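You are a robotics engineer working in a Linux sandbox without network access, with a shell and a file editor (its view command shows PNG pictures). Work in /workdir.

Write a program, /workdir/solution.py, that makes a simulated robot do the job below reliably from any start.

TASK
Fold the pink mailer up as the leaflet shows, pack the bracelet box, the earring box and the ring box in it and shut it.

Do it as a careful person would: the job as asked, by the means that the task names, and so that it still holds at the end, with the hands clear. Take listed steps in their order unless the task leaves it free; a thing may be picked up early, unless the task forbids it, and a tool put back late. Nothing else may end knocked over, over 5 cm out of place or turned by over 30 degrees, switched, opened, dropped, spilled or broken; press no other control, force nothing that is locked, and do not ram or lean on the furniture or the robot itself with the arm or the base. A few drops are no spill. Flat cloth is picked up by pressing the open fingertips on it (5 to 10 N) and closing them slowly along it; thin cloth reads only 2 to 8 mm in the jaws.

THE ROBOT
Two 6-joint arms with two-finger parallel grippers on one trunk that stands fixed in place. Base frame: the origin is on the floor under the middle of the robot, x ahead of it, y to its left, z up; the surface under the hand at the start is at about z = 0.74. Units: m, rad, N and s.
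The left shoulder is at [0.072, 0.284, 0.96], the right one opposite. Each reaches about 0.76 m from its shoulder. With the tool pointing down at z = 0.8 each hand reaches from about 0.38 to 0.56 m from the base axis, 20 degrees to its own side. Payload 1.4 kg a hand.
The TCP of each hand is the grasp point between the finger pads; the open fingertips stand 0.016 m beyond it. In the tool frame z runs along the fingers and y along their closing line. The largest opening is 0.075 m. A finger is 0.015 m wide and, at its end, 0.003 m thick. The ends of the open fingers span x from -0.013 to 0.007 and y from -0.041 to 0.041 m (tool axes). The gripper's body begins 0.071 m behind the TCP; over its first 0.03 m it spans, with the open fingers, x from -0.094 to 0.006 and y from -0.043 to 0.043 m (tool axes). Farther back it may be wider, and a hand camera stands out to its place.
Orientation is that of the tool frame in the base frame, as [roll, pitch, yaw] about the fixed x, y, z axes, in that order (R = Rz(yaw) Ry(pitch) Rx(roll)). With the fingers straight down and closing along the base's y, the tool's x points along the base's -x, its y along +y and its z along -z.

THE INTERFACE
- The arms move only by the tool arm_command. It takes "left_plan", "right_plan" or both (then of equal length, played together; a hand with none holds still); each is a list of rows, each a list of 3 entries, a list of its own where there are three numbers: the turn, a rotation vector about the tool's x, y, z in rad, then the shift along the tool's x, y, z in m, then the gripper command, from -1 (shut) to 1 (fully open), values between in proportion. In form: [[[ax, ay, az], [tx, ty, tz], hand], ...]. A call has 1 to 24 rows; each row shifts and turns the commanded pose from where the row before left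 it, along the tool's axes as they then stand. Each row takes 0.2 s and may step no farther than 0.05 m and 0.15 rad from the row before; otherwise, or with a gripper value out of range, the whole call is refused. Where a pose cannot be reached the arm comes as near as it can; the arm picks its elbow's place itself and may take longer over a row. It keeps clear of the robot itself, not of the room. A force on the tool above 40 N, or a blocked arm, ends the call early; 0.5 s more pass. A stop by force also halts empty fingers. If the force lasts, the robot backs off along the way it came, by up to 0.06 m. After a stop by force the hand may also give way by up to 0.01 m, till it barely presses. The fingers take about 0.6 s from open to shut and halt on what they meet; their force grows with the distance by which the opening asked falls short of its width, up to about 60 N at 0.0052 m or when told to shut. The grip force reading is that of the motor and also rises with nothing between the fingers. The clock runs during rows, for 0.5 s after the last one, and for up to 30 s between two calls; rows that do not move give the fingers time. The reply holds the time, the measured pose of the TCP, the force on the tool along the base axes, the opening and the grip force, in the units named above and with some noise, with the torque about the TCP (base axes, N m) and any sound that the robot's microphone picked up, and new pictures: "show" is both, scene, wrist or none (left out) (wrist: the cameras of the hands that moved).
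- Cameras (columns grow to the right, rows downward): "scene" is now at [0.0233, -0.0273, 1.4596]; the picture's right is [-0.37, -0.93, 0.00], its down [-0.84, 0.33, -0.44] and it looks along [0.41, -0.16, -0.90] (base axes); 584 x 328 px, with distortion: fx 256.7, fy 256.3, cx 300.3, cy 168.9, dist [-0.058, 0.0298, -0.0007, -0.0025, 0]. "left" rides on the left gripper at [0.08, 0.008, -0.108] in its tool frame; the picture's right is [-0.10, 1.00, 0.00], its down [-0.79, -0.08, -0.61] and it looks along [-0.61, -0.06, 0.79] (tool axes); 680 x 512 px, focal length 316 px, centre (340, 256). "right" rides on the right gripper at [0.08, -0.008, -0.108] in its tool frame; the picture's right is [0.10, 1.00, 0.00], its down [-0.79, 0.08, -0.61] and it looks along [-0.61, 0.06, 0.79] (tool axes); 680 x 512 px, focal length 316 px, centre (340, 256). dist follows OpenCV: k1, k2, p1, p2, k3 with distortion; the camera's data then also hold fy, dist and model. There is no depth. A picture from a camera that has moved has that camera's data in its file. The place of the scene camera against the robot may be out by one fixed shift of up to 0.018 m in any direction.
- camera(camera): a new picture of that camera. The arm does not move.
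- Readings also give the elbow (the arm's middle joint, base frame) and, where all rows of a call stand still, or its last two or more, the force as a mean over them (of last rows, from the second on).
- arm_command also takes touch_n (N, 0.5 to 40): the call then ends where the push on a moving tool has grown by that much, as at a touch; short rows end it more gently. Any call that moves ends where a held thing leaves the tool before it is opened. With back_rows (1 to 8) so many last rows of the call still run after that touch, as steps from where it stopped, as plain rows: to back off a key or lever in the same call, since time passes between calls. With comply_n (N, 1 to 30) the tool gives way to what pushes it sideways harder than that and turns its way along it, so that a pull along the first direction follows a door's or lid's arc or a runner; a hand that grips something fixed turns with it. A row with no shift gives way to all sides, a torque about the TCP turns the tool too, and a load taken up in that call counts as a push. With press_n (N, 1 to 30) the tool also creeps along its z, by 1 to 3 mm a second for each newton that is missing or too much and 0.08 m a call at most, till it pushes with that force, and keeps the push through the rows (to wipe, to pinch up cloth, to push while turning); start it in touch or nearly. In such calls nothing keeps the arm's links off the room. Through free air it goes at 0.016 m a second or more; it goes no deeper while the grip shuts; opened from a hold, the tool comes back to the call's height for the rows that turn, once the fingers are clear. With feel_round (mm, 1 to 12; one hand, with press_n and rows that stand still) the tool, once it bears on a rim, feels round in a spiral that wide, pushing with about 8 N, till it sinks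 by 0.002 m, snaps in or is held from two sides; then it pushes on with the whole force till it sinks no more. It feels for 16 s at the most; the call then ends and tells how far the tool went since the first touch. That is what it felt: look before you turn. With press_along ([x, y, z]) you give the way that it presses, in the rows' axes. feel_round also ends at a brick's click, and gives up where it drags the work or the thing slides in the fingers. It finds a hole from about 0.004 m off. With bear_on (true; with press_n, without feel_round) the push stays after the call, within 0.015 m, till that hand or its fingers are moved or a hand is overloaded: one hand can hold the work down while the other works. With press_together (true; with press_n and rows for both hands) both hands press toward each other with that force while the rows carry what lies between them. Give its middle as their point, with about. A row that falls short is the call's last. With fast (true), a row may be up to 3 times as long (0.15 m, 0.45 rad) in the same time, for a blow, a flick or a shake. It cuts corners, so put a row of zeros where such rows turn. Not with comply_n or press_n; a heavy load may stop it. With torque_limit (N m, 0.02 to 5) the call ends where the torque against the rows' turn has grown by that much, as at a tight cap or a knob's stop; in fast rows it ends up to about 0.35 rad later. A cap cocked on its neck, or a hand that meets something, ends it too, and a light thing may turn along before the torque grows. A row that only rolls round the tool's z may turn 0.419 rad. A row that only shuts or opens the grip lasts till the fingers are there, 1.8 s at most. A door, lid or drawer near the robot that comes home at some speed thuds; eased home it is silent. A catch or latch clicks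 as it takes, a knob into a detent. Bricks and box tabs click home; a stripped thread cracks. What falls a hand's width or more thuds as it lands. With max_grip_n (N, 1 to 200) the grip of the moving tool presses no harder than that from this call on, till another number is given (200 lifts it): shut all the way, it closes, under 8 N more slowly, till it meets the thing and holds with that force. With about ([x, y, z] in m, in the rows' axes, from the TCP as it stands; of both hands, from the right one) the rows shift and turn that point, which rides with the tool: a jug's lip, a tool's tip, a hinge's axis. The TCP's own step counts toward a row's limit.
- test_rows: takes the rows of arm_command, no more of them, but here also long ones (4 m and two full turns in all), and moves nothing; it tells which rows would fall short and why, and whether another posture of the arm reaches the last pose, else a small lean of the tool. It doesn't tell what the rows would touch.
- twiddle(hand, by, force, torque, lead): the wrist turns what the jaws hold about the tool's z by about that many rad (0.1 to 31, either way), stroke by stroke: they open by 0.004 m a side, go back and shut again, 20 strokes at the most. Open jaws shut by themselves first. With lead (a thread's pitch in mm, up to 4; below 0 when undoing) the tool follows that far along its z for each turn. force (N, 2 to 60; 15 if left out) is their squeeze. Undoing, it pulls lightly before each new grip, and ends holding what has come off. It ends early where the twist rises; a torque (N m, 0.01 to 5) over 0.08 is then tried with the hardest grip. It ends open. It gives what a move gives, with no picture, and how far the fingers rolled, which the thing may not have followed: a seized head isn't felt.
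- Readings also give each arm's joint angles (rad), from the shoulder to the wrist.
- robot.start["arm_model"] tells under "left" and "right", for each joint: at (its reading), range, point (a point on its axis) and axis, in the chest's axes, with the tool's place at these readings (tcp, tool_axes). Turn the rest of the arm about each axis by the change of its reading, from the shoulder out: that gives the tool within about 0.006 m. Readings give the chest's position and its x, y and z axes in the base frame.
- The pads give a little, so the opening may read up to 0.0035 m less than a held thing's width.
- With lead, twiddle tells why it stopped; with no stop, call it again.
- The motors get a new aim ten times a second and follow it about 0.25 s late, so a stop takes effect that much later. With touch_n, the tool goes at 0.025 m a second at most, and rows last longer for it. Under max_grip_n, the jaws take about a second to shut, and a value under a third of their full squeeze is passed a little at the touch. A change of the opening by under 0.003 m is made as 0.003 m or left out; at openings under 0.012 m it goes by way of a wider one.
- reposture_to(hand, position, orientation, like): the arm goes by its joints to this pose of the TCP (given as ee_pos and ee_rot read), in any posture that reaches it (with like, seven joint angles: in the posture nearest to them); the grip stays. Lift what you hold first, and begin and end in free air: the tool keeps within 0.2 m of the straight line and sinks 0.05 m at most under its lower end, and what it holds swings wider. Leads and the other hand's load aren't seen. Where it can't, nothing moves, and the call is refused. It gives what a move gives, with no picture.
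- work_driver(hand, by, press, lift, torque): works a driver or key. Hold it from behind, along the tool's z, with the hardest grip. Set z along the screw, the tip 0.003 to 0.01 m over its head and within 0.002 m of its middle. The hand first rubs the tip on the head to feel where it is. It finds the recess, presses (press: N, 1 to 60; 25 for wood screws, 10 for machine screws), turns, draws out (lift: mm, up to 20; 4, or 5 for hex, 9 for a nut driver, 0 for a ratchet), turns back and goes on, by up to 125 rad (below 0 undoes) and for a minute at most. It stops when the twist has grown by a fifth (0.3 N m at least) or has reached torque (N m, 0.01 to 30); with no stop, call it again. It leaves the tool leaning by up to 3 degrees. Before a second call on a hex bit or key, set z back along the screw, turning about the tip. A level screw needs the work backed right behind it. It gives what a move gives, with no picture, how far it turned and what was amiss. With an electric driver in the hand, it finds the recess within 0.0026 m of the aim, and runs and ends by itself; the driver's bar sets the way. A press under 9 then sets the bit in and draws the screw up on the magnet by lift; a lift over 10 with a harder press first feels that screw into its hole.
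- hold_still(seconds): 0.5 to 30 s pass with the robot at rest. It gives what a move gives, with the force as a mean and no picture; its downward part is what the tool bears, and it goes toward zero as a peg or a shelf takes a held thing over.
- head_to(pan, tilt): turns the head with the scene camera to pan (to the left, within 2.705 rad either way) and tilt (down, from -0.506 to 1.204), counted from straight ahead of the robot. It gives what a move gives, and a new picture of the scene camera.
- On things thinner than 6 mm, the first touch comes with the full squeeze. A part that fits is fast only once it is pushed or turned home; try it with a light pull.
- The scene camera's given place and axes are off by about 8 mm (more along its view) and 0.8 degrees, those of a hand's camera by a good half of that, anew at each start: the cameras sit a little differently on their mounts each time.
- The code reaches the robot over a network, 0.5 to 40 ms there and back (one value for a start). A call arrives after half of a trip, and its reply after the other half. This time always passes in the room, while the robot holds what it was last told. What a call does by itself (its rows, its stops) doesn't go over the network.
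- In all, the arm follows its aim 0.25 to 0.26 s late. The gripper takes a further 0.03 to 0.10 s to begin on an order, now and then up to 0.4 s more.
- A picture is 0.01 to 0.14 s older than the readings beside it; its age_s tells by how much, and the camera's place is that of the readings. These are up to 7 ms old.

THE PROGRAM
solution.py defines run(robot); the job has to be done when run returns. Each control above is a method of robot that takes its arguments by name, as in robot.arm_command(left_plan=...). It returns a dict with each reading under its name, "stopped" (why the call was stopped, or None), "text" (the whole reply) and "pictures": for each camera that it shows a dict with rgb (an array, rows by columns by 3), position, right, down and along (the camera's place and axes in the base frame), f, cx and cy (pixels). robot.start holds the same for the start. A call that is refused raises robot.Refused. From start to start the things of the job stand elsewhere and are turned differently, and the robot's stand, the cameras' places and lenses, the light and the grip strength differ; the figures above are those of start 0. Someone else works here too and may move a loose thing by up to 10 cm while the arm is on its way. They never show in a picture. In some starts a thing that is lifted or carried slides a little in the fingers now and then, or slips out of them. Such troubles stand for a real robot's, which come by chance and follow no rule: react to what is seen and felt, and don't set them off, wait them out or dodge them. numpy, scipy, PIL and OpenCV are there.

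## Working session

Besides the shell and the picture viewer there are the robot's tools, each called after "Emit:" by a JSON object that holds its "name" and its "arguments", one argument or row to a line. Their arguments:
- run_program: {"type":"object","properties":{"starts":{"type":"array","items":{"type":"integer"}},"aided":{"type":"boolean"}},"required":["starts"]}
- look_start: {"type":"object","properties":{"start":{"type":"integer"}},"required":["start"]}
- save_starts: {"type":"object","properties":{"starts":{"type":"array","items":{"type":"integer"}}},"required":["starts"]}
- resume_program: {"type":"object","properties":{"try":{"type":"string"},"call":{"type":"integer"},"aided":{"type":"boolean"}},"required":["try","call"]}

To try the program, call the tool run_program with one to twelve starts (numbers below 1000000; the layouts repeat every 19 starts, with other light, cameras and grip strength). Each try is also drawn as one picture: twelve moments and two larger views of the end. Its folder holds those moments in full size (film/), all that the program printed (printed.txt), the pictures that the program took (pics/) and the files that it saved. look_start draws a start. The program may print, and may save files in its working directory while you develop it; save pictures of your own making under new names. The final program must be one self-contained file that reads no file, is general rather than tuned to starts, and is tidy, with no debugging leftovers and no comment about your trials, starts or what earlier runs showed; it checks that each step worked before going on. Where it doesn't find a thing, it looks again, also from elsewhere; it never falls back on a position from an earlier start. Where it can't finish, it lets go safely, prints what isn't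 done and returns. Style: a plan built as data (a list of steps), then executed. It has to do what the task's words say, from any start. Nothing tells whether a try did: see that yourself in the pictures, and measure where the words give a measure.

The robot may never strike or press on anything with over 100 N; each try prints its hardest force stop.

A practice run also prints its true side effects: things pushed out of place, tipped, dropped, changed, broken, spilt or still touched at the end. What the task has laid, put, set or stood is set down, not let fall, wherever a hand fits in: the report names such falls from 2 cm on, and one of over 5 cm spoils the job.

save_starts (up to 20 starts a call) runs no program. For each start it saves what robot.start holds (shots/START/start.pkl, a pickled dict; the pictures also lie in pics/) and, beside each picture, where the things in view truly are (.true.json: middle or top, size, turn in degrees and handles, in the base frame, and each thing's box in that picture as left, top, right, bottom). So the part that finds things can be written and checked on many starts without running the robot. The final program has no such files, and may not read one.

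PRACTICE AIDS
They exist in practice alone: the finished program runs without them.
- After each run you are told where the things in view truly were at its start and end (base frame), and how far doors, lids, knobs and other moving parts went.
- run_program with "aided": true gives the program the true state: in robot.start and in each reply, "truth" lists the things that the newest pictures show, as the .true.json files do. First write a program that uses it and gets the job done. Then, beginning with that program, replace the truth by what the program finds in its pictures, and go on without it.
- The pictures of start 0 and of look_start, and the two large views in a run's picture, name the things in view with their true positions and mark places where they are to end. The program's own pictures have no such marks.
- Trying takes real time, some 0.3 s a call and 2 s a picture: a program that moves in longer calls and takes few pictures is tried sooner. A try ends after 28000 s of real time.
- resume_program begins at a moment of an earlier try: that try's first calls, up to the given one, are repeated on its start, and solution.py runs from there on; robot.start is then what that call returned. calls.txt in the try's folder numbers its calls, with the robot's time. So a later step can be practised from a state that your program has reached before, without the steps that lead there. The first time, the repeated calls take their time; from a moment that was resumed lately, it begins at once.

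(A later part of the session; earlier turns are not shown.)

```bash
cd /workdir/dev; ls -la; wc -l *.py; cat core.py
```

```text
total 224
drwxr-xr-x 2 agent agent  4096 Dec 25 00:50 .
drwxr-xr-x 8 agent agent  4096 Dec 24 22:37 ..
-rw-r--r-- 1 agent agent   955 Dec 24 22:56 arm1.py
-rw-r--r-- 1 agent agent  1732 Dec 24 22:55 arm2.py
-rw-r--r-- 1 agent agent  1129 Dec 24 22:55 arm3.py
-rw-r--r-- 1 agent agent  1626 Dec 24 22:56 arm4.py
-rw-r--r-- 1 agent agent   898 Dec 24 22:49 ba.py
-rw-r--r-- 1 agent agent  3715 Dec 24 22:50 ba2.py
-rw-r--r-- 1 agent agent 12505 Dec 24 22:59 core.py
-rw-r--r-- 1 agent agent   830 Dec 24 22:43 crop.py
-rw-r--r-- 1 agent agent 11408 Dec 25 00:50 devlib.py
-rwxr-xr-x 1 agent agent  2231 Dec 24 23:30 dry.py
-rw-r--r-- 1 agent agent  1022 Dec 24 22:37 e1.py
-rw-r--r-- 1 agent agent   789 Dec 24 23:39 e10.py
-rw-r--r-- 1 agent agent   852 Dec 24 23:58 e11.py
-rw-r--r-- 1 agent agent  1181 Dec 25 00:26 e12.py
-rw-r--r-- 1 agent agent   480 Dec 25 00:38 e13.py
-rw-r--r-- 1 agent agent  1470 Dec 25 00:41 e14.py
-rw-r--r-- 1 agent agent   657 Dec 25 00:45 e15.py
-rw-r--r-- 1 agent agent   771 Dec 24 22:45 e2.py
-rw-r--r-- 1 agent agent  3002 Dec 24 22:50 e3.py
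-rw-r--r-- 1 agent agent   821 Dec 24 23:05 e4.py
-rw-r--r-- 1 agent agent   842 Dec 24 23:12 e5.py
-rw-r--r-- 1 agent agent   357 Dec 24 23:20 e6.py
-rw-r--r-- 1 agent agent  1078 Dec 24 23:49 e7.py
-rw-r--r-- 1 agent agent  1163 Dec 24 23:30 e8.py
-rw-r--r-- 1 agent agent   814 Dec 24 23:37 e9.py
-rw-r--r-- 1 agent agent  2787 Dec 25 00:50 folds.py
-rw-r--r-- 1 agent agent  1193 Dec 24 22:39 geo1.py
-rw-r--r-- 1 agent agent  1314 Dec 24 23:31 handpic.py
-rw-r--r-- 1 agent agent  1594 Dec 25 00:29 keep.py
-rw-r--r-- 1 agent agent  2381 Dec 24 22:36 kin.py
-rw-r--r-- 1 agent agent    94 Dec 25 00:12 l1.py
-rw-r--r-- 1 agent agent  1807 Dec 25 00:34 l2.py
-rw-r--r-- 1 agent agent   197 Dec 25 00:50 l3.py
-rw-r--r-- 1 agent agent   211 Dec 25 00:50 l4.py
-rw-r--r-- 1 agent agent  3311 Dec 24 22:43 lib0.py
-rwxr-xr-x 1 agent agent   720 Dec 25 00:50 loc.py
-rwxr-xr-x 1 agent agent  1150 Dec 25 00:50 mk.py
-rwxr-xr-x 1 agent agent   104 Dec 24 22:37 mk.sh
-rw-r--r-- 1 agent agent   808 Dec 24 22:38 mont.py
-rw-r--r-- 1 agent agent  2322 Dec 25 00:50 panels.py
-rw-r--r-- 1 agent agent  1365 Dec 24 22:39 rect.py
-rw-r--r-- 1 agent agent 12007 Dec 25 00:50 sim.py
-rw-r--r-- 1 agent agent  1241 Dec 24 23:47 stiff.py
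-rw-r--r-- 1 agent agent  1486 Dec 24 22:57 tip1.py
-rw-r--r-- 1 agent agent   798 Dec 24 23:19 tops.py
-rw-r--r-- 1 agent agent  5472 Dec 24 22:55 vis0.py
   14 arm1.py
   29 arm2.py
   10 arm3.py
   28 arm4.py
   22 ba.py
   59 ba2.py
  290 core.py
   17 crop.py
  174 devlib.py
   39 dry.py
   16 e1.py
   12 e10.py
   18 e11.py
   20 e12.py
    7 e13.py
   19 e14.py
    9 e15.py
   15 e2.py
   13 e3.py
   13 e4.py
   14 e5.py
    8 e6.py
   17 e7.py
   20 e8.py
   13 e9.py
   41 folds.py
   24 geo1.py
   21 handpic.py
   24 keep.py
   48 kin.py
    3 l1.py
   23 l2.py
    4 l3.py
    4 l4.py
   62 lib0.py
   16 loc.py
   13 mk.py
   16 mont.py
   39 panels.py
   19 rect.py
  138 sim.py
   21 stiff.py
   21 tip1.py
   14 tops.py
   89 vis0.py
 1536 total
import cv2
import numpy as np
from scipy.ndimage import map_coordinates
from scipy.optimize import least_squares
from scipy.spatial.transform import Rotation

TABLE = 740.0
CARD = 3.0
DOWN = np.diag([-1.0, 1.0, -1.0])
UP = np.array([0.0, 0.0, 1.0])
JOINTS = [0, 1, 3, 4, 5, 6]


class Trouble(Exception):
    """A step could not be finished."""


# ---------------------------------------------------------------- geometry

def vec(*values):
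    return np.array(values, float)


def unit(v):
    return v / (np.linalg.norm(v, axis=-1, keepdims=True) + 1e-12)


def turn(axis, degrees):
    """Rotation matrix about a unit axis."""
    x, y, z = axis
    k = np.array([[0, -z, y], [z, 0, -x], [-y, x, 0]], float)
    a = np.radians(degrees)
    return np.eye(3) + np.sin(a) * k + (1 - np.cos(a)) * k @ k


def rx(degrees):
    return turn((1, 0, 0), degrees)


def ry(degrees):
    return turn((0, 1, 0), degrees)


def rz(degrees):
    return turn((0, 0, 1), degrees)


def exp_rot(v):
    """Rotation matrix of a rotation vector in degrees."""
    size = np.linalg.norm(v)
    return turn(v / size, size) if size > 1e-9 else np.eye(3)


def log_rot(rot):
    """Rotation vector, in degrees, of a rotation matrix."""
    return np.degrees(Rotation.from_matrix(rot).as_rotvec())


class Pose:
    """A rigid frame: its origin and its axes."""

    def __init__(self, at, rot):
        self.at, self.rot = np.array(at, float), rot

    def __matmul__(self, other):
        if isinstance(other, Pose):
            return Pose(self.at + self.rot @ other.at, self.rot @ other.rot)
        return np.asarray(other, float) @ self.rot.T + self.at

    def inverse(self):
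        return Pose(-self.rot.T @ self.at, self.rot.T)

    def shifted(self, by):
        return Pose(self.at + by, self.rot)

    def nudged(self, change):
        return Pose(self.at + change[:3], exp_rot(change[3:6]) @ self.rot)

    def change_to(self, other):
        return np.r_[other.at - self.at, log_rot(other.rot @ self.rot.T)]


def on_table(x, y, yaw):
    return Pose((x, y, TABLE), rz(yaw))


# ---------------------------------------------------------------- pictures

class View:
    """One picture, with the camera's place and what the pixels look like."""

    def __init__(self, picture):
        axes = np.c_[picture['right'], picture['down'], picture['along']]
        self.given = Pose(1000 * np.array(picture['position']), Rotation.from_matrix(axes).as_matrix())
        self.pose = self.given
        self.focal = vec(picture['f'], picture.get('fy', picture['f']))
        self.centre = vec(picture['cx'], picture['cy']) - 0.5
        self.dist = np.array(picture.get('dist', np.zeros(5)), float)
        self.rgb = cv2.GaussianBlur(np.asarray(picture['rgb'], np.float32), (0, 0), 0.6)
        logs = np.log(self.rgb + 6)
        self.pink = logs[..., 0] + logs[..., 2] - 2 * logs[..., 1]
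        self.light = self.rgb.mean(2)

    def project(self, points, pose=None):
        pose = pose or self.pose
        c = (points - pose.at) @ pose.rot
        x, y = (c[:, :2] / np.maximum(c[:, 2:], 1.0)).T
        k1, k2, p1, p2, k3 = self.dist
        r = np.minimum(x * x + y * y, 3.0)
        s = 1 + k1 * r + k2 * r ** 2 + k3 * r ** 3
        return self.centre + self.focal * np.c_[x * s + 2 * p1 * x * y + p2 * (r + 2 * x * x),
                                                y * s + 2 * p2 * x * y + p1 * (r + 2 * y * y)]


def sample(image, pixels):
    return map_coordinates(image, [pixels[..., 1], pixels[..., 0]], order=1, cval=np.nan)


# ---------------------------------------------------------------- the flat blank

OUTLINE = [[(-116.8, 12), (-116.8, 89)], [(-114.4, 95), (-112.5, 117.3), (-98.9, 141.5), (-62, 141.5)],
           [(-57.6, 144), (-57.6, 154)], [(-53.7, 156), (-50.7, 218.5)], [(-49, 218.8), (-41, 218.8)],
           [(-17, 218.8), (17, 218.8)], [(41, 218.8), (49, 218.8)], [(50.7, 218.5), (53.7, 156)],
           [(57.6, 154), (57.6, 144)], [(62, 141.5), (98.9, 141.5), (112.7, 117.3), (114.4, 95)],
           [(122.2, 94.4), (129.3, 105.7), (140.4, 116.5), (153.6, 126.1), (165.8, 133.2), (201.6, 133.3), (219.7, 82.5)],
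           [(230, 77), (261.3, 77), (270.6, 73.6), (277.1, 67.7), (281.1, 58.6), (281.1, 0)]]


def outline_points(step=4.0):
    points, normals = [], []
    for line in OUTLINE:
        for a, b in zip(np.array(line, float), np.array(line[1:], float)):
            count = max(1, int(np.linalg.norm(b - a) / step))
            dx, dy = unit(b - a)
            for s in (np.arange(count) + 0.5) / count:
                x, y = a + s * (b - a)
                points += [(x, y, CARD), (x, -y, CARD)]
                normals += [(-dy, dx, 0), (-dy, -dx, 0)]
    return np.array(points), np.array(normals)


def pink_edges(view, pixels, normals, reach):
    """Where pink ends along each normal, within reach pixels: (found, offsets)."""
    steps = np.arange(-reach - 8, reach + 9)
    spots = pixels[:, None] + steps[None, :, None] * normals[:, None]
    pink, light = sample(view.pink, spots), sample(view.light, spots)
    middle = np.arange(8, 9 + 2 * reach)

    def mean(values, first, last):
        return sum(values[:, middle + j] for j in range(first, last + 1)) / (last - first + 1)

    inside = mean(pink, -4, -2)
    fall = mean(pink, -2, -1) - mean(pink, 1, 2)
    likely = (inside > 0.2) & (inside - mean(pink, 5, 8) > 0.25) & (mean(light, 5, 8) > 0.6 * mean(light, -4, -2))
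    score = np.where(likely, fall, -1) - 0.002 * np.abs(steps[middle])
    best, rows = score.argmax(1), np.arange(len(pixels))
    found = (score[rows, best] > 0.08) & (best > 0) & (best < 2 * reach)
    a, b, c = (fall[rows, np.clip(best, 1, 2 * reach - 1) + j] for j in (-1, 0, 1))
    return found, best - reach + np.clip(np.nan_to_num(0.5 * (a - c) / (a - 2 * b + c - 1e-9)), -0.7, 0.7)


def camera_from_blank(view, guess, reaches=(40, 30, 20, 12, 6, 4, 3, 3)):
    """The camera's pose in the flat blank's frame and how well it is known, or None."""
    points, outward = outline_points()
    pose = guess
    for reach in reaches:
        pixels = view.project(points, pose)
        along = view.project(points + np.cross(outward, UP), pose) - pixels
        normals = unit(np.c_[along[:, 1], -along[:, 0]])
        normals *= np.sign(((view.project(points + outward, pose) - pixels) * normals).sum(1))[:, None]
        found, offsets = pink_edges(view, pixels, normals, reach)
        if found.sum() < 40:
            return None
        seen, normals = (pixels + offsets[:, None] * normals)[found], normals[found]

        def misfit(change):
            gaps = ((view.project(points[found], pose.nudged(change)) - seen) * normals).sum(1)
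            return np.r_[gaps, reach * change * np.repeat([0.02, 0.035], 3)]

        fit = least_squares(misfit, np.zeros(6), loss='cauchy', f_scale=max(0.5, reach / 5),
                            x_scale=np.repeat([3, 0.6], 3), max_nfev=15)
        pose = pose.nudged(fit.x)
    if np.median(np.abs(fit.fun[:-6])) > 0.45:
        return None
    return pose, np.linalg.inv(fit.jac.T @ fit.jac)


def find_fingertips(view, expected):
    """The pixels of the two fingertips, which are dark and point up the picture."""
    tips = []
    for u, v in expected.astype(int) - 30:
        patch = cv2.resize(view.light[v:v + 60, u:u + 60], None, fx=4, fy=4, interpolation=cv2.INTER_CUBIC)
        level = np.percentile(patch, (3, 65)).mean()
        _, labels, stats, _ = cv2.connectedComponentsWithStats((patch < level).astype(np.uint8))
        rows, columns = np.nonzero(labels == 1 + stats[1:, 4].argmax())
        tips.append((u + (columns[rows < rows.min() + 10].mean() + 0.5) / 4 - 0.5, v + rows.min() / 4 - 0.5))
    return np.array(tips)


# ---------------------------------------------------------------- the arms

class Arm:
    """One arm: its kinematics, the errors of its readings, and the pose it was last told."""

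    MASSES = vec(0, 1.2, 1.0, 0.45, 0.4, 0.7)
    SAG = vec(0, 0.04, 0.11, 0.53, 0.25, -0.6)
    SPREAD = vec(0.5, 0.7, 0.4, 4, 4, 4, 20, 20, 10, 4, 4, 5, 0.4, 0.4, 0.3)

    def __init__(self, side, start):
        model = start['arm_model'][side]
        chest = Pose(1000 * np.array(start['chest position']), np.array(start['chest axes'], float).T)
        self.side, self.sign = side, 1 if side == 'left' else -1
        self.zero = np.degrees(model['at'])[JOINTS]
        self.limits = np.degrees(model['range'])[JOINTS]
        self.points = chest @ (1000 * np.array(model['point'])[JOINTS])
        self.axes = unit(np.array(model['axis'])[JOINTS] @ chest.rot.T)
        tool_axes = Rotation.from_matrix(np.array(model['tool_axes']).T).as_matrix()
        self.tool = chest @ Pose(1000 * np.array(model['tcp']), tool_axes)
        self.errors = np.zeros(15)
        self.take(start)
        self.told, self.opening = self.read, 75.0
        self.mount = self.read.inverse() @ View(start['pictures'][side]).given

    def take(self, reply):
        rot = Rotation.from_euler('xyz', reply[self.side + '_ee_rot']).as_matrix()
        self.read = Pose(1000 * np.array(reply[self.side + '_ee_pos']), rot)
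        self.joints = np.degrees(reply[self.side + '_joint angles'])[JOINTS]
        self.width = 1000 * reply[self.side + '_width']
        self.force = np.array(reply[self.side + '_wrist_force'])

    def chain(self, joints):
        """The tool's pose by the book, with each joint's point and axis."""
        frame, points, axes = Pose((0, 0, 0), np.eye(3)), [], []
        for point, axis, angle in zip(self.points, self.axes, joints - self.zero):
            points.append(frame @ point)
            axes.append(frame.rot @ axis)
            rot = turn(axis, angle)
            frame = frame @ Pose(point - rot @ point, rot)
        return frame @ self.tool, np.array(points), np.array(axes)

    def corrected(self, read, joints, errors=None):
        """Where the tool truly is when it reads so."""
        errors = self.errors if errors is None else errors
        book, points, axes = self.chain(joints)
        centres = np.r_[(points[:4] + points[1:5]) / 2, [points[5], book @ (-40, 0, -100)]]
        weights = np.cumsum(self.MASSES[::-1])[::-1]
        moments = np.cumsum((self.MASSES[:, None] * centres)[::-1], 0)[::-1] - weights[:, None] * points
        torques = -9.81e-3 * (moments[:, 1] * axes[:, 0] - moments[:, 0] * axes[:, 1])
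        bent = self.chain(joints + errors[:6] + self.SAG * torques)[0]
        return Pose(read.at + bent.at - book.at + errors[6:9], bent.rot @ book.rot.T @ read.rot)

    def camera(self, tool, errors=None):
        errors = self.errors if errors is None else errors
        return tool @ self.mount.nudged(errors[9:])

    @property
    def pose(self):
        return self.corrected(self.read, self.joints)

    def solve(self, goal, joints):
        """Joint readings that truly put the tool at goal, and the distance left."""
        for _ in range(40):
            book, points, axes = self.chain(joints)
            gap = self.corrected(book, joints).change_to(goal) * (1, 1, 1, 3, 3, 3)
            if np.linalg.norm(gap) < 0.05:
                break
            slope = np.r_[np.radians(np.cross(axes, book.at - points)).T, 3 * axes.T]
            step = slope.T @ np.linalg.solve(slope @ slope.T + 0.01 * np.eye(6), gap)
            joints = np.clip(joints + step * min(1, 20 / np.abs(step).max()), *self.limits.T)
        return joints, np.linalg.norm(gap)

    def calibrate(self, sights, blank):
        """Fit the reading errors to sights of the flat blank and of the fingertips."""
        def misfit(errors):
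            gaps = [errors / self.SPREAD]
            for view, read, joints, width, seen, spread, tips in sights:
                tool = self.corrected(read, joints, errors)
                gap = seen.change_to(blank.inverse() @ self.camera(tool, errors))
                gaps.append(np.linalg.solve(np.linalg.cholesky(spread + np.diag([0.8] * 3 + [0.03] * 3)), gap))
                gaps.append(1.5 * (view.project(fingertips(width), self.mount.nudged(errors[9:])) - tips).ravel())
            return np.concatenate(gaps)

        fit = least_squares(misfit, self.errors, loss='soft_l1', f_scale=2.0, x_scale=self.SPREAD, max_nfev=20)
        self.errors = fit.x
        return np.sqrt(np.mean(fit.fun ** 2))


def fingertips(width):
    """The corners of the two fingertips that the hand's camera sees, in the tool frame."""
    return np.array([(6.1, side * (width / 2 + 1.65), 15.5) for side in (1, -1)])
```

```bash
cd /workdir/dev; cat panels.py devlib.py folds.py
```

```text
# ---------------------------------------------------------------- the mailer's panels
# name: (parent, a point of its crease, the way it points when flat, outline when flat)
def sheet(x0, x1, y0, y1):
    return [(x0, y0), (x1, y0), (x1, y1), (x0, y1)]


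def mailer_panels():
    ear = [(59.3, 89.8), (114.7, 89.8), (112.7, 117), (99, 141.5), (62, 141.5), (59.3, 138.5)]
    wing = [(120, 81.7), (219.7, 81.7), (201.6, 133.3), (165.8, 133.2), (153.6, 126.1), (140.4, 116.5),
            (129.3, 105.7), (122.2, 94.4)]
    tuck = [(227.4, 77), (261.3, 77), (270.6, 73.6), (277.1, 67.7), (281.1, 58.6)]
    panels = {'base': (None, (0, 0), (1, 0), sheet(-56.6, 56.6, -93.3, 93.3)),
              'front wall': ('base', (-56.6, 0), (-1, 0), sheet(-116.8, -56.6, -89.8, 89.8)),
              'back wall': ('base', (56.6, 0), (1, 0), sheet(56.6, 117.5, -89.8, 89.8)),
              'lid': ('back wall', (117.5, 0), (1, 0), sheet(117.5, 227.4, -81.7, 81.7)),
              'tuck flap': ('lid', (227.4, 0), (1, 0), tuck + [(x, -y) for x, y in tuck[::-1]])}
    for side, s in (('left', 1), ('right', -1)):
        for name, parent, crease, outline in (
                ('front ear', 'front wall', (-87, 89.8), [(-x, y) for x, y in ear]),
                ('back ear', 'back wall', (87, 89.8), ear),
                ('lid wing', 'lid', (170, 81.7), wing),
                ('outer wall', 'base', (0, 93.3), sheet(-57.4, 57.4, 93.3, 154.3)),
                ('wall top', side + ' outer wall', (0, 154.3), sheet(-53.7, 53.7, 154.3, 161)),
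                ('inner wall', side + ' wall top', (0, 161), [(-53.7, 161), (53.7, 161), (50.7, 218.8), (-50.7, 218.8)])):
            panels[side + ' ' + name] = (parent, (crease[0], s * crease[1]), (0, s), [(x, s * y) for x, y in outline])
    return {name: (parent, vec(*crease, CARD / 2), vec(*way, 0), np.array(outline, float))
            for name, (parent, crease, way, outline) in panels.items()}


PANELS = mailer_panels()


def unfold(angles):
    """Each panel's pose in the mailer's frame, for these crease angles."""
    poses = {}
    for name, (parent, crease, way, _) in PANELS.items():
        rot = turn(np.cross(way, UP), angles.get(name, 0.0))
        poses[name] = poses[parent] @ Pose(crease - rot @ crease, rot) if parent else Pose((0, 0, 0), np.eye(3))
    return poses

# ================= development harness
import pickle, base64, sys
np.set_printoptions(precision=1,suppress=True,linewidth=200)
LOG=[]
STD=('time_s','_ee_','_wrist_force','_torque','_width','_grip_force','_joint angles','_elbow','chest','head pan','joints allow','still pressing','stops so far','mean force')
def extra(o): return ' | '.join(l[:130] for l in o['text'].split('\n') if not any(s in l.split(':')[0] for s in STD))
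SHORT={'left':'L','right':'R','front':'f','back':'b','ear':'e','wall':'','outer':'o','inner':'i','top':'t','lid':'lid','wing':'w','tuck':'tuck','flap':''}
def angles(o):
    T=o.get('truth',[])
    return ' '.join(sorted('%s=%.0f'%(''.join(SHORT[w] for w in t['name'].split()[2:]).replace('lidw','w'),t['now']) for t in T if 'now' in t and abs(t['now'])>1.5))+''.join(' M%.0f,%.0f,%.0f %.0f t%.0f'%(*(1e3*np.array(t['centre'])),t['yaw']+90,t['tilt']) for t in T if t['name']=='pink mailer')
KP={'left inner wall':(0,191.1),'right inner wall':(0,-191.1),'left wall top':(0,157.8),'right wall top':(0,-157.8),'left front ear':(-85.6,114.9),'right front ear':(-85.6,-114.9),'left back ear':(85.6,114.9),'right back ear':(85.6,-114.9),'front wall':(-86.5,0),'back wall':(87.3,0),'left outer wall':(0,124),'right outer wall':(0,-124)}
def true_mailer(o):
    d={t['name']:t for t in o['truth']}
    if 'pink mailer' not in d: return None
    m=d['pink mailer'];A=[0];B=[complex(*m['centre'][:2])*1e3]
    for k,v in {'left outer wall':93.3j,'right outer wall':-93.3j,'front wall':-56.6,'back wall':56.6}.items():
        if 'pink mailer '+k in d: A.append(v);B.append(complex(*d['pink mailer '+k]['pivot'][:2])*1e3)
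    a=np.array(A,complex);b=np.array(B);r=((b-b.mean())*(a-a.mean()).conj()).sum()+2e4*np.exp(1j*np.radians(m['yaw']+90));r/=abs(r);c=b.mean()-r*a.mean()
    return on_table(c.real,c.imag,np.degrees(np.angle(r)))
class Rig:
    def __init__(s,robot):
        s.robot=robot; s.mailer=on_table(0,0,0); s.quiet=False; s.tips={}; s.aims={}; s.angle={}
        s.L,s.R=s.arms=[Arm(k,robot.start) for k in('left','right')] if STATE is None else pickle.loads(base64.b64decode(STATE))[0]
        s.local=robot.start.get('local')
        if s.local: s.mailer=true_mailer(robot.start)
        if STATE is not None:
            s.mailer=pickle.loads(base64.b64decode(STATE))[1]
            for a in s.arms: a.take(robot.start)
    def call(s,name,after=None,**kw):
        o=getattr(s.robot,name)(**kw)
        if 'left_ee_pos' in o:
            for a in s.arms: a.take(o)
        if after: after(o)
        d={k:v for k,v in o.items() if k not in('pictures','arm_model')}
        d['cams']={c:{a:b for a,b in p.items() if a!='rgb'} for c,p in o.get('pictures',{}).items()}
        LOG.append(d); s.save(); return o
    def save(s):
        if s.local: return
        LOG[-1]['state']=[{k:(dict(at=v.at,rot=v.rot) if isinstance(v,Pose) else v) for k,v in a.__dict__.items()} for a in s.arms],dict(at=s.mailer.at,rot=s.mailer.rot)
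        pickle.dump(LOG,open('log.pkl','wb'))
    def poses(s,arm,way,step,twist):
        """way: list of (point in mailer frame, rot in mailer frame, tool point, opening)"""
        out=[];q=arm.joints;op=arm.opening
        cur,f0=s.aims.get(arm) or (arm.corrected(arm.told,q),np.zeros(3))
        for w in way:
            if w is None: out.append((out[-1][0] if out else arm.told,op));continue
            p,rot,tp,o2=w[:4]; f=s.mailer.rot@np.array(w[4],float) if len(w)>4 else np.zeros(3); tp=np.array(tp,float); op=op if o2 is None else o2
            rot=cur.rot if rot is None else s.mailer.rot@rot
            p0=cur@tp; p=p0 if p is None else s.mailer@p; a=log_rot(rot@cur.rot.T)
            n=int(max(1,np.ceil((np.linalg.norm(p-p0)+np.radians(np.linalg.norm(a))*np.linalg.norm(tp))/step-1e-3),np.ceil(np.linalg.norm(a)/twist-1e-3),np.ceil(np.linalg.norm(f-f0)/6)))
            for i in range(1,n+1):
                R=exp_rot(a*i/n)@cur.rot; g=Pose(p0+(p-p0)*i/n-R@tp,R)
                q,e=arm.solve(g,q)
                if e>1: print('   IK miss',arm.side,round(e),q)
                _,P,A=arm.chain(q);dq=np.degrees(np.cross(A,(g@tp-P)/1e3)@(f0+(f-f0)*i/n)/KJ)
                out.append((arm.chain(q+dq)[0],op))
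            cur,f0=s.aims[arm]=g,f; s.tips[arm]=(tp,s.mailer.inverse()@p)
        return out
    def move(s,ways,step=30,twist=7,show=None,tag='',**kw):
        P={a:s.poses(a,w,step,twist) for a,w in ways.items()}
        n=max(len(p) for p in P.values())
        for a in P: P[a]+=[P[a][-1]]*(n-len(P[a]))
        for i in range(0,n,24):
            args=dict(kw)
            for a in P:
                rows=[]
                for pose,op in P[a][i:i+24]:
                    d=a.told.inverse()@pose; rows.append([np.radians(log_rot(d.rot)).tolist(),(d.at/1e3).tolist(),float(op/37.5-1)]); a.told,a.opening=pose,op
                args[a.side+'_plan']=rows
                if 'press_n' in kw: args['press_along']=(a.told.rot.T@-UP).tolist()
            if show and i+24>=n: args['show']=show
            def after(o):
                for a in P:
                    if o['stopped']: a.told=a.read; s.aims.pop(a,None)
                    elif 'press_n' in kw: a.told=Pose((*a.told.at[:2],a.read.at[2]),a.told.rot)
            o=s.call('arm_command',after,**args); ex=extra(o)
            if not s.quiet and (i+24>=n or o['stopped']) or ex:
                line='%d %s'%(len(LOG)+BASE,tag)
                for a in P:
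                    tp,goal=s.tips.get(a,(vec(0,0,16),0)); at=s.mailer.inverse()@(a.pose@tp)
                    I=lambda v:','.join('%d'%round(x) for x in v);line+=' %s(%s) e(%s) F(%s) w%.0f'%(a.side[0],I(at),I(at-goal),I(s.mailer.rot.T@a.force),a.width)
                print(line,angles(o) if 'show' in args or s.local else '',ex,s.local.contacts() if s.local else '')
            if o['stopped'] or 'out of reach' in ex:
                if 'out of reach' in ex and not s.local: raise Trouble('short')
                break
        return o
    def go(s,arm,*way,**kw): return s.move({arm:way},**kw)
    def track(s):
        o=s.robot.reply() if s.local else s.look()
        if true_mailer(o): s.mailer=true_mailer(o)
        s.angle.update({t['name'][12:]:t['now'] for t in o['truth'] if 'now' in t})
    def look(s,cam='scene',track=True):
        o=s.call('camera',camera=cam); print(len(LOG)+BASE,'look',angles(o))
        if track and 'dry' not in o and true_mailer(o): s.mailer=true_mailer(o); s.save()
        return o
    def calibrate(s):
        s.mailer=true_mailer(s.robot.start); s.quiet=True
        blank=s.mailer; c=blank@(40,0,0); s.mailer=on_table(min(c[0],380),c[1]/3,0)
        park=lambda a:((-120,a.sign*380,240),DOWN,TIP,75)
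        s.move({a:[park(a)] for a in s.arms})
        for a in s.arms:
            g=a.sign;sights=[]
            for p,tilt,lean,roll in [((0,60,150),0,0,0),((20,120,110),40,-10,0),((-40,60,130),10,-25,-70),((-10,30,130),0,0,-30),((-20,60,120),25,-5,70),((-30,80,100),30,-30,10)]:
                o=s.go(a,(vec(*p)*(1,g,1),ry(lean)@rx(-g*tilt)@rz(g*roll)@DOWN,TIP,75),None,show='wrist')
                if 'dry' in o: continue
                v=View(o['pictures'][a.side]); f=camera_from_blank(v,blank.inverse()@a.camera(a.pose))
                if f is None: print('no fit');continue
                sights.append((v,a.read,a.joints,a.width,*f,find_fingertips(v,v.project(fingertips(a.width),a.mount))))
                r=a.calibrate(sights,blank)
            print(a.side,'cal',len(sights) and round(r,2),a.errors)
            s.go(a,park(a))
        s.mailer=blank; s.quiet=False; s.save()
TIP=vec(0,0,16)
def finger(side,w,x=0): return vec(x,side*w/2,16)
def park(g,*arms): g.move({a:[(g.mailer.inverse()@vec(250,a.sign*380,960),g.mailer.rot.T@DOWN,TIP,75)] for a in arms},step=40)
def bye(g): g.robot.head_to(pan=2.5,tilt=0)
def pinch(g,arm,c,u,T0,r,phi=42,a=2,grip=12,show=None,N=10):
    u=vec(*u,0);c=vec(*c,0)-a*u;B=int(np.sign(T0[:,1]@u));k=np.cross(u,UP)
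    T=lambda phi: turn(k,phi)@T0
    w=min(75,r+a+7);A=lambda w: finger(-B,w);up=-T0[:,2];F=(0,0,-N)
    g.go(arm,(c+40*up,T(-2.5),A(w),w),(c+8*UP,None,A(w),w),tag='above')
    g.go(arm,(c+3*UP,None,A(w),w),(c+2*UP,None,A(w),w,F),None,step=3,tag='press',show=show)
    g.go(arm,(c+2*UP,None,A(w),0,F),None,None,None,None,tag='shut',max_grip_n=grip)
    c=c+u*(w-r-a)/2;w=r+a
    g.go(arm,(c+2*UP,T(phi),A(w),0,F),twist=4,tag='roll',show=show)
    g.go(arm,(c+2*UP,None,A(w),75,F),None,None,(c+6*UP,None,A(w),75),(c+30*up,T(phi/3),A(w),75),(c+60*up,T(0),A(w),75),tag='off',max_grip_n=200)
def drag(g,x,y,yaw=0,N=8):
    T=lambda a: aim(a.sign,140,110,22);M0=g.mailer;X=np.clip(385-(M0.at[0]+x)/2,-30,85);M1=on_table(x,y,yaw);D=M0.change_to(M1);n=int(np.ceil(max(np.linalg.norm(D[:3])/15,abs(D[5])/5,1)))
    g.move({a:[((X,a.sign*75,60),T(a),TIP,0),((X,a.sign*75,9),None,TIP,0)] for a in g.arms})
    g.move({a:[((X,a.sign*75,4),None,TIP,0),((X,a.sign*75,2),None,TIP,0,(0,0,-N))] for a in g.arms},step=3,tag='press')
    ways={}
    for a in g.arms:
        P=[M0.inverse()@M0.nudged(D*i/n) for i in range(n+1)];p=vec(X,a.sign*75,2)
        ways[a]=[(q@p,q.rot@T(a),TIP,0,-N*UP+.35*N*unit(q@p-q0@p)) for q0,q in zip(P,P[1:])]+[(P[-1]@p,None,TIP,0,-N*UP)]
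    g.move(ways,tag='drag');g.mailer=M1
    g.move({a:[((X,a.sign*75,6),None,TIP,0),((X,a.sign*100,80),None,TIP,0)] for a in g.arms})

def face(c,u,roll,r,th,w,down=0,pitch=0,off=0):
    u=vec(*u,0);c=vec(*c,1.5-down);k=np.cross(u,UP);d=turn(k,th)@u
    return (c+r*d+off*np.cross(k,d),turn(k,th-90)@rz(roll)@ry(-pitch)@DOWN,TIP,w)
def now(o,name):
    return next((t['now'] for t in o.get('truth',[]) if t['name']=='pink mailer '+name),None)
KJ=vec(100,250,100,20,17,10)
def load(g,a):
    """force at the tool point from the joints' lag, mailer axes"""
    q=a.joints.copy()
    for _ in range(6):
        b,P,A=a.chain(q);q=q+np.linalg.solve(np.r_[np.radians(np.cross(A,b.at-P)).T,A.T],b.change_to(a.told))
    b,P,A=a.chain(a.joints);J=np.cross(A,(b@g.tips[a][0]-P)/1e3);tau=KJ*np.radians(q-a.joints);W=1/vec(1,2,1.5,.2,.15,.1)
    return g.mailer.rot.T@np.linalg.lstsq(J*W[:,None],tau*W,rcond=None)[0]
def aim(s,cam,az,tilt):
    """hand of side s: camera toward azimuth cam, then leaning by tilt toward azimuth az (90 = outward, 180 = to the robot)"""
    return turn(rz(s*az)@vec(0,1,0),tilt)@rz(s*cam-180)@DOWN
def arc(c,u,r,a,off=0):
    u=vec(*u,0);a=np.radians(a)
    return vec(*c,1.5)+r*(np.cos(a)*u+np.sin(a)*UP)+off*(np.sin(a)*u-np.cos(a)*UP)
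def ip(a,*pairs): return float(np.interp(a,pairs[::2],pairs[1::2]))

def nrm(u,a,F,radial=0):
    """force along the panel's normal at fold angle a, plus some toward the crease"""
    u=vec(*u,0);a=np.radians(a);return F*(np.cos(a)*UP-np.sin(a)*u)-radial*(np.cos(a)*u+np.sin(a)*UP)
def moment(a,k,rest=0): return k*max(0,a-max(rest,.565*a-7))

def against(name,angles,point,rot,force=(0,0,0),opening=0,finger_side=0):
    """a fingertip against the outer face of a panel, at a point of the flat blank"""
    P=unfold(angles)[name];n=rot.T@P.rot[:,2]
    tip=finger(finger_side,opening+3) if finger_side else TIP
    return (P@(*point,-6*abs(n[0])-(1.5 if finger_side else 3)*abs(n[1])),rot,tip,opening,P.rot@np.array(force,float))
def hold(g,H,x,y,T,N=18):
    up=-T[:,2];p=vec(x,y,4);g.held=(H,p,T,N)
    return [(p+90*up,T,TIP,0),(p+5*UP,T,TIP,0),(p+2*UP,T,TIP,0),(p,T,TIP,0,(0,0,-N))]
def unhold(g):
    H,p,T,N=g.held;return [(p+3*UP,T,TIP,0),(p-40*T[:,2],T,TIP,0)]
SHOW='both'
def sweep(g,P,T,stops,by=10,tag='to',step=10):
    last=stops[0]
    for top in stops[1:]:
        n=max(1,round(abs(top-last)/by));g.go(P,*[T(a) for a in np.linspace(last,top,n+1)[1:]],step=step,tag='%s%d'%(tag,top),show=SHOW);last=top
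def back_lift(g,P,H):
    s=P.sign;W=P.side+' lid wing'
    g.go(H,*hold(g,H,-25,s*45,aim(-s,90,150,28)),step=20,tag='hold')
    S=aim(s,180,90,54)
    g.go(P,((180,s*160,70),S,TIP,0),((180,s*145,5),S,TIP,0))
    g.go(P,((178,s*100,5),S,TIP,0,(0,-s,0)),step=6,tag='under',show=SHOW)
    T=lambda a,f=1:against('lid',{'back wall':a},(174,s*ip(a,5,95,20,88)),aim(s,180,90,ip(a,5,56,15,75)),(0,0,f*(.6+moment(a,6.5)/118)))
    sweep(g,P,T,(0,20,80),7,'lift');sweep(g,P,lambda a:T(a,0),(80,28),15,'down',20)
    g.go(P,(T(28)[0]+(0,s*80,0),None,TIP,0),tag='out')
def back_fold(g,P,H):
    s=P.sign;a0=g.angle['back wall']
    def T(a,f=1): return against('back wall',{'back wall':a},(56.6+ip(a,a0,34,a0+25,46),s*70),aim(s,180,ip(a,30,90,90,84,130,90),ip(a,20,60,45,70)),(-f*ip(a,60,0,100,2),0,f*moment(a,6.5,a0)/46))
    p=T(a0)[0]+(3,0,-5);S=T(a0)[1]
    g.go(P,(p+(0,s*90,35),S,TIP,0),(p+(0,s*82,0),S,TIP,0));g.go(P,(p,S,TIP,0,(0,-s,0)),step=8,tag='in',show=SHOW)
    sweep(g,P,T,(a0,70,100,134));sweep(g,P,lambda a:T(a,0),(134,60),15,'back',20)
    g.go(P,(T(60)[0]+(0,s*100,15),None,TIP,0),tag='out')
def front_pinch(g,P):
    pinch(g,P,(-56.6,P.sign*45),(-1,0),aim(P.sign,90,90,18),60.2,show=SHOW)
def front_fold(g,P,H):
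    s=P.sign;a0=g.angle['front wall']
    g.go(H,*hold(g,H,25,s*15,aim(-s,90,90,33)),step=20,tag='hold')
    def T(a,f=1): return against('front wall',{'front wall':a},(-56.6-ip(a,15,54,50,47),s*50),aim(s,90,ip(a,20,160,100,135),ip(a,20,30,60,40,130,32)),(f*ip(a,15,3,50,2),0,f*moment(a,6.5,a0)/48))
    S=T(15)[1];p=vec(-128,s*50,3)
    g.go(P,(p+(0,0,70),S,TIP,0),(p,S,TIP,0));g.go(P,(p+(14,0,0),S,TIP,0,(3,0,0)),step=4,tag='in',show=SHOW)
    sweep(g,P,T,(a0,45,90,134));sweep(g,P,lambda a:T(a,0),(134,55),15,'back',20)
    g.go(P,(T(55)[0]+(-25,s*20,60),None,TIP,0),tag='out')
def ear_fold(g,P,H,end):
    s=P.sign;e=1 if end=='back' else -1;wall=end+' wall';ear='%s %s ear'%(P.side,end);w0=g.angle[wall];b0=g.angle.get(ear,0)
    def T(b,f=1):
        F=f*moment(b,2.0,b0)/38;w=w0+F*np.cos(np.radians(b))*ip(b,60,30,120,14)/6.5
        R=aim(s,180,ip(b,60,90,160,150),ip(b,30,54,160,36)) if e>0 else aim(s,180,ip(b,60,90,160,70),ip(b,30,54,160,28))
        return against(ear,{wall:w,ear:b},(e*(56.6+ip(b,0,16,160,12)),s*(89.8+38)),R,(0,0,F))
    p,S=T(b0-18)[:2]
    g.go(P,(p+(0,s*50,50),S,TIP,0),(p+(0,s*25,0),S,TIP,0),(p,S,TIP,0),tag='at',show=SHOW)
    sweep(g,P,T,(b0-18,45,90,135,172),12);sweep(g,P,lambda b:T(b,0),(172,75),20,'back',20)
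    g.go(P,(T(75)[0]+(0,s*50,70),None,TIP,0),tag='out',show=SHOW)
```

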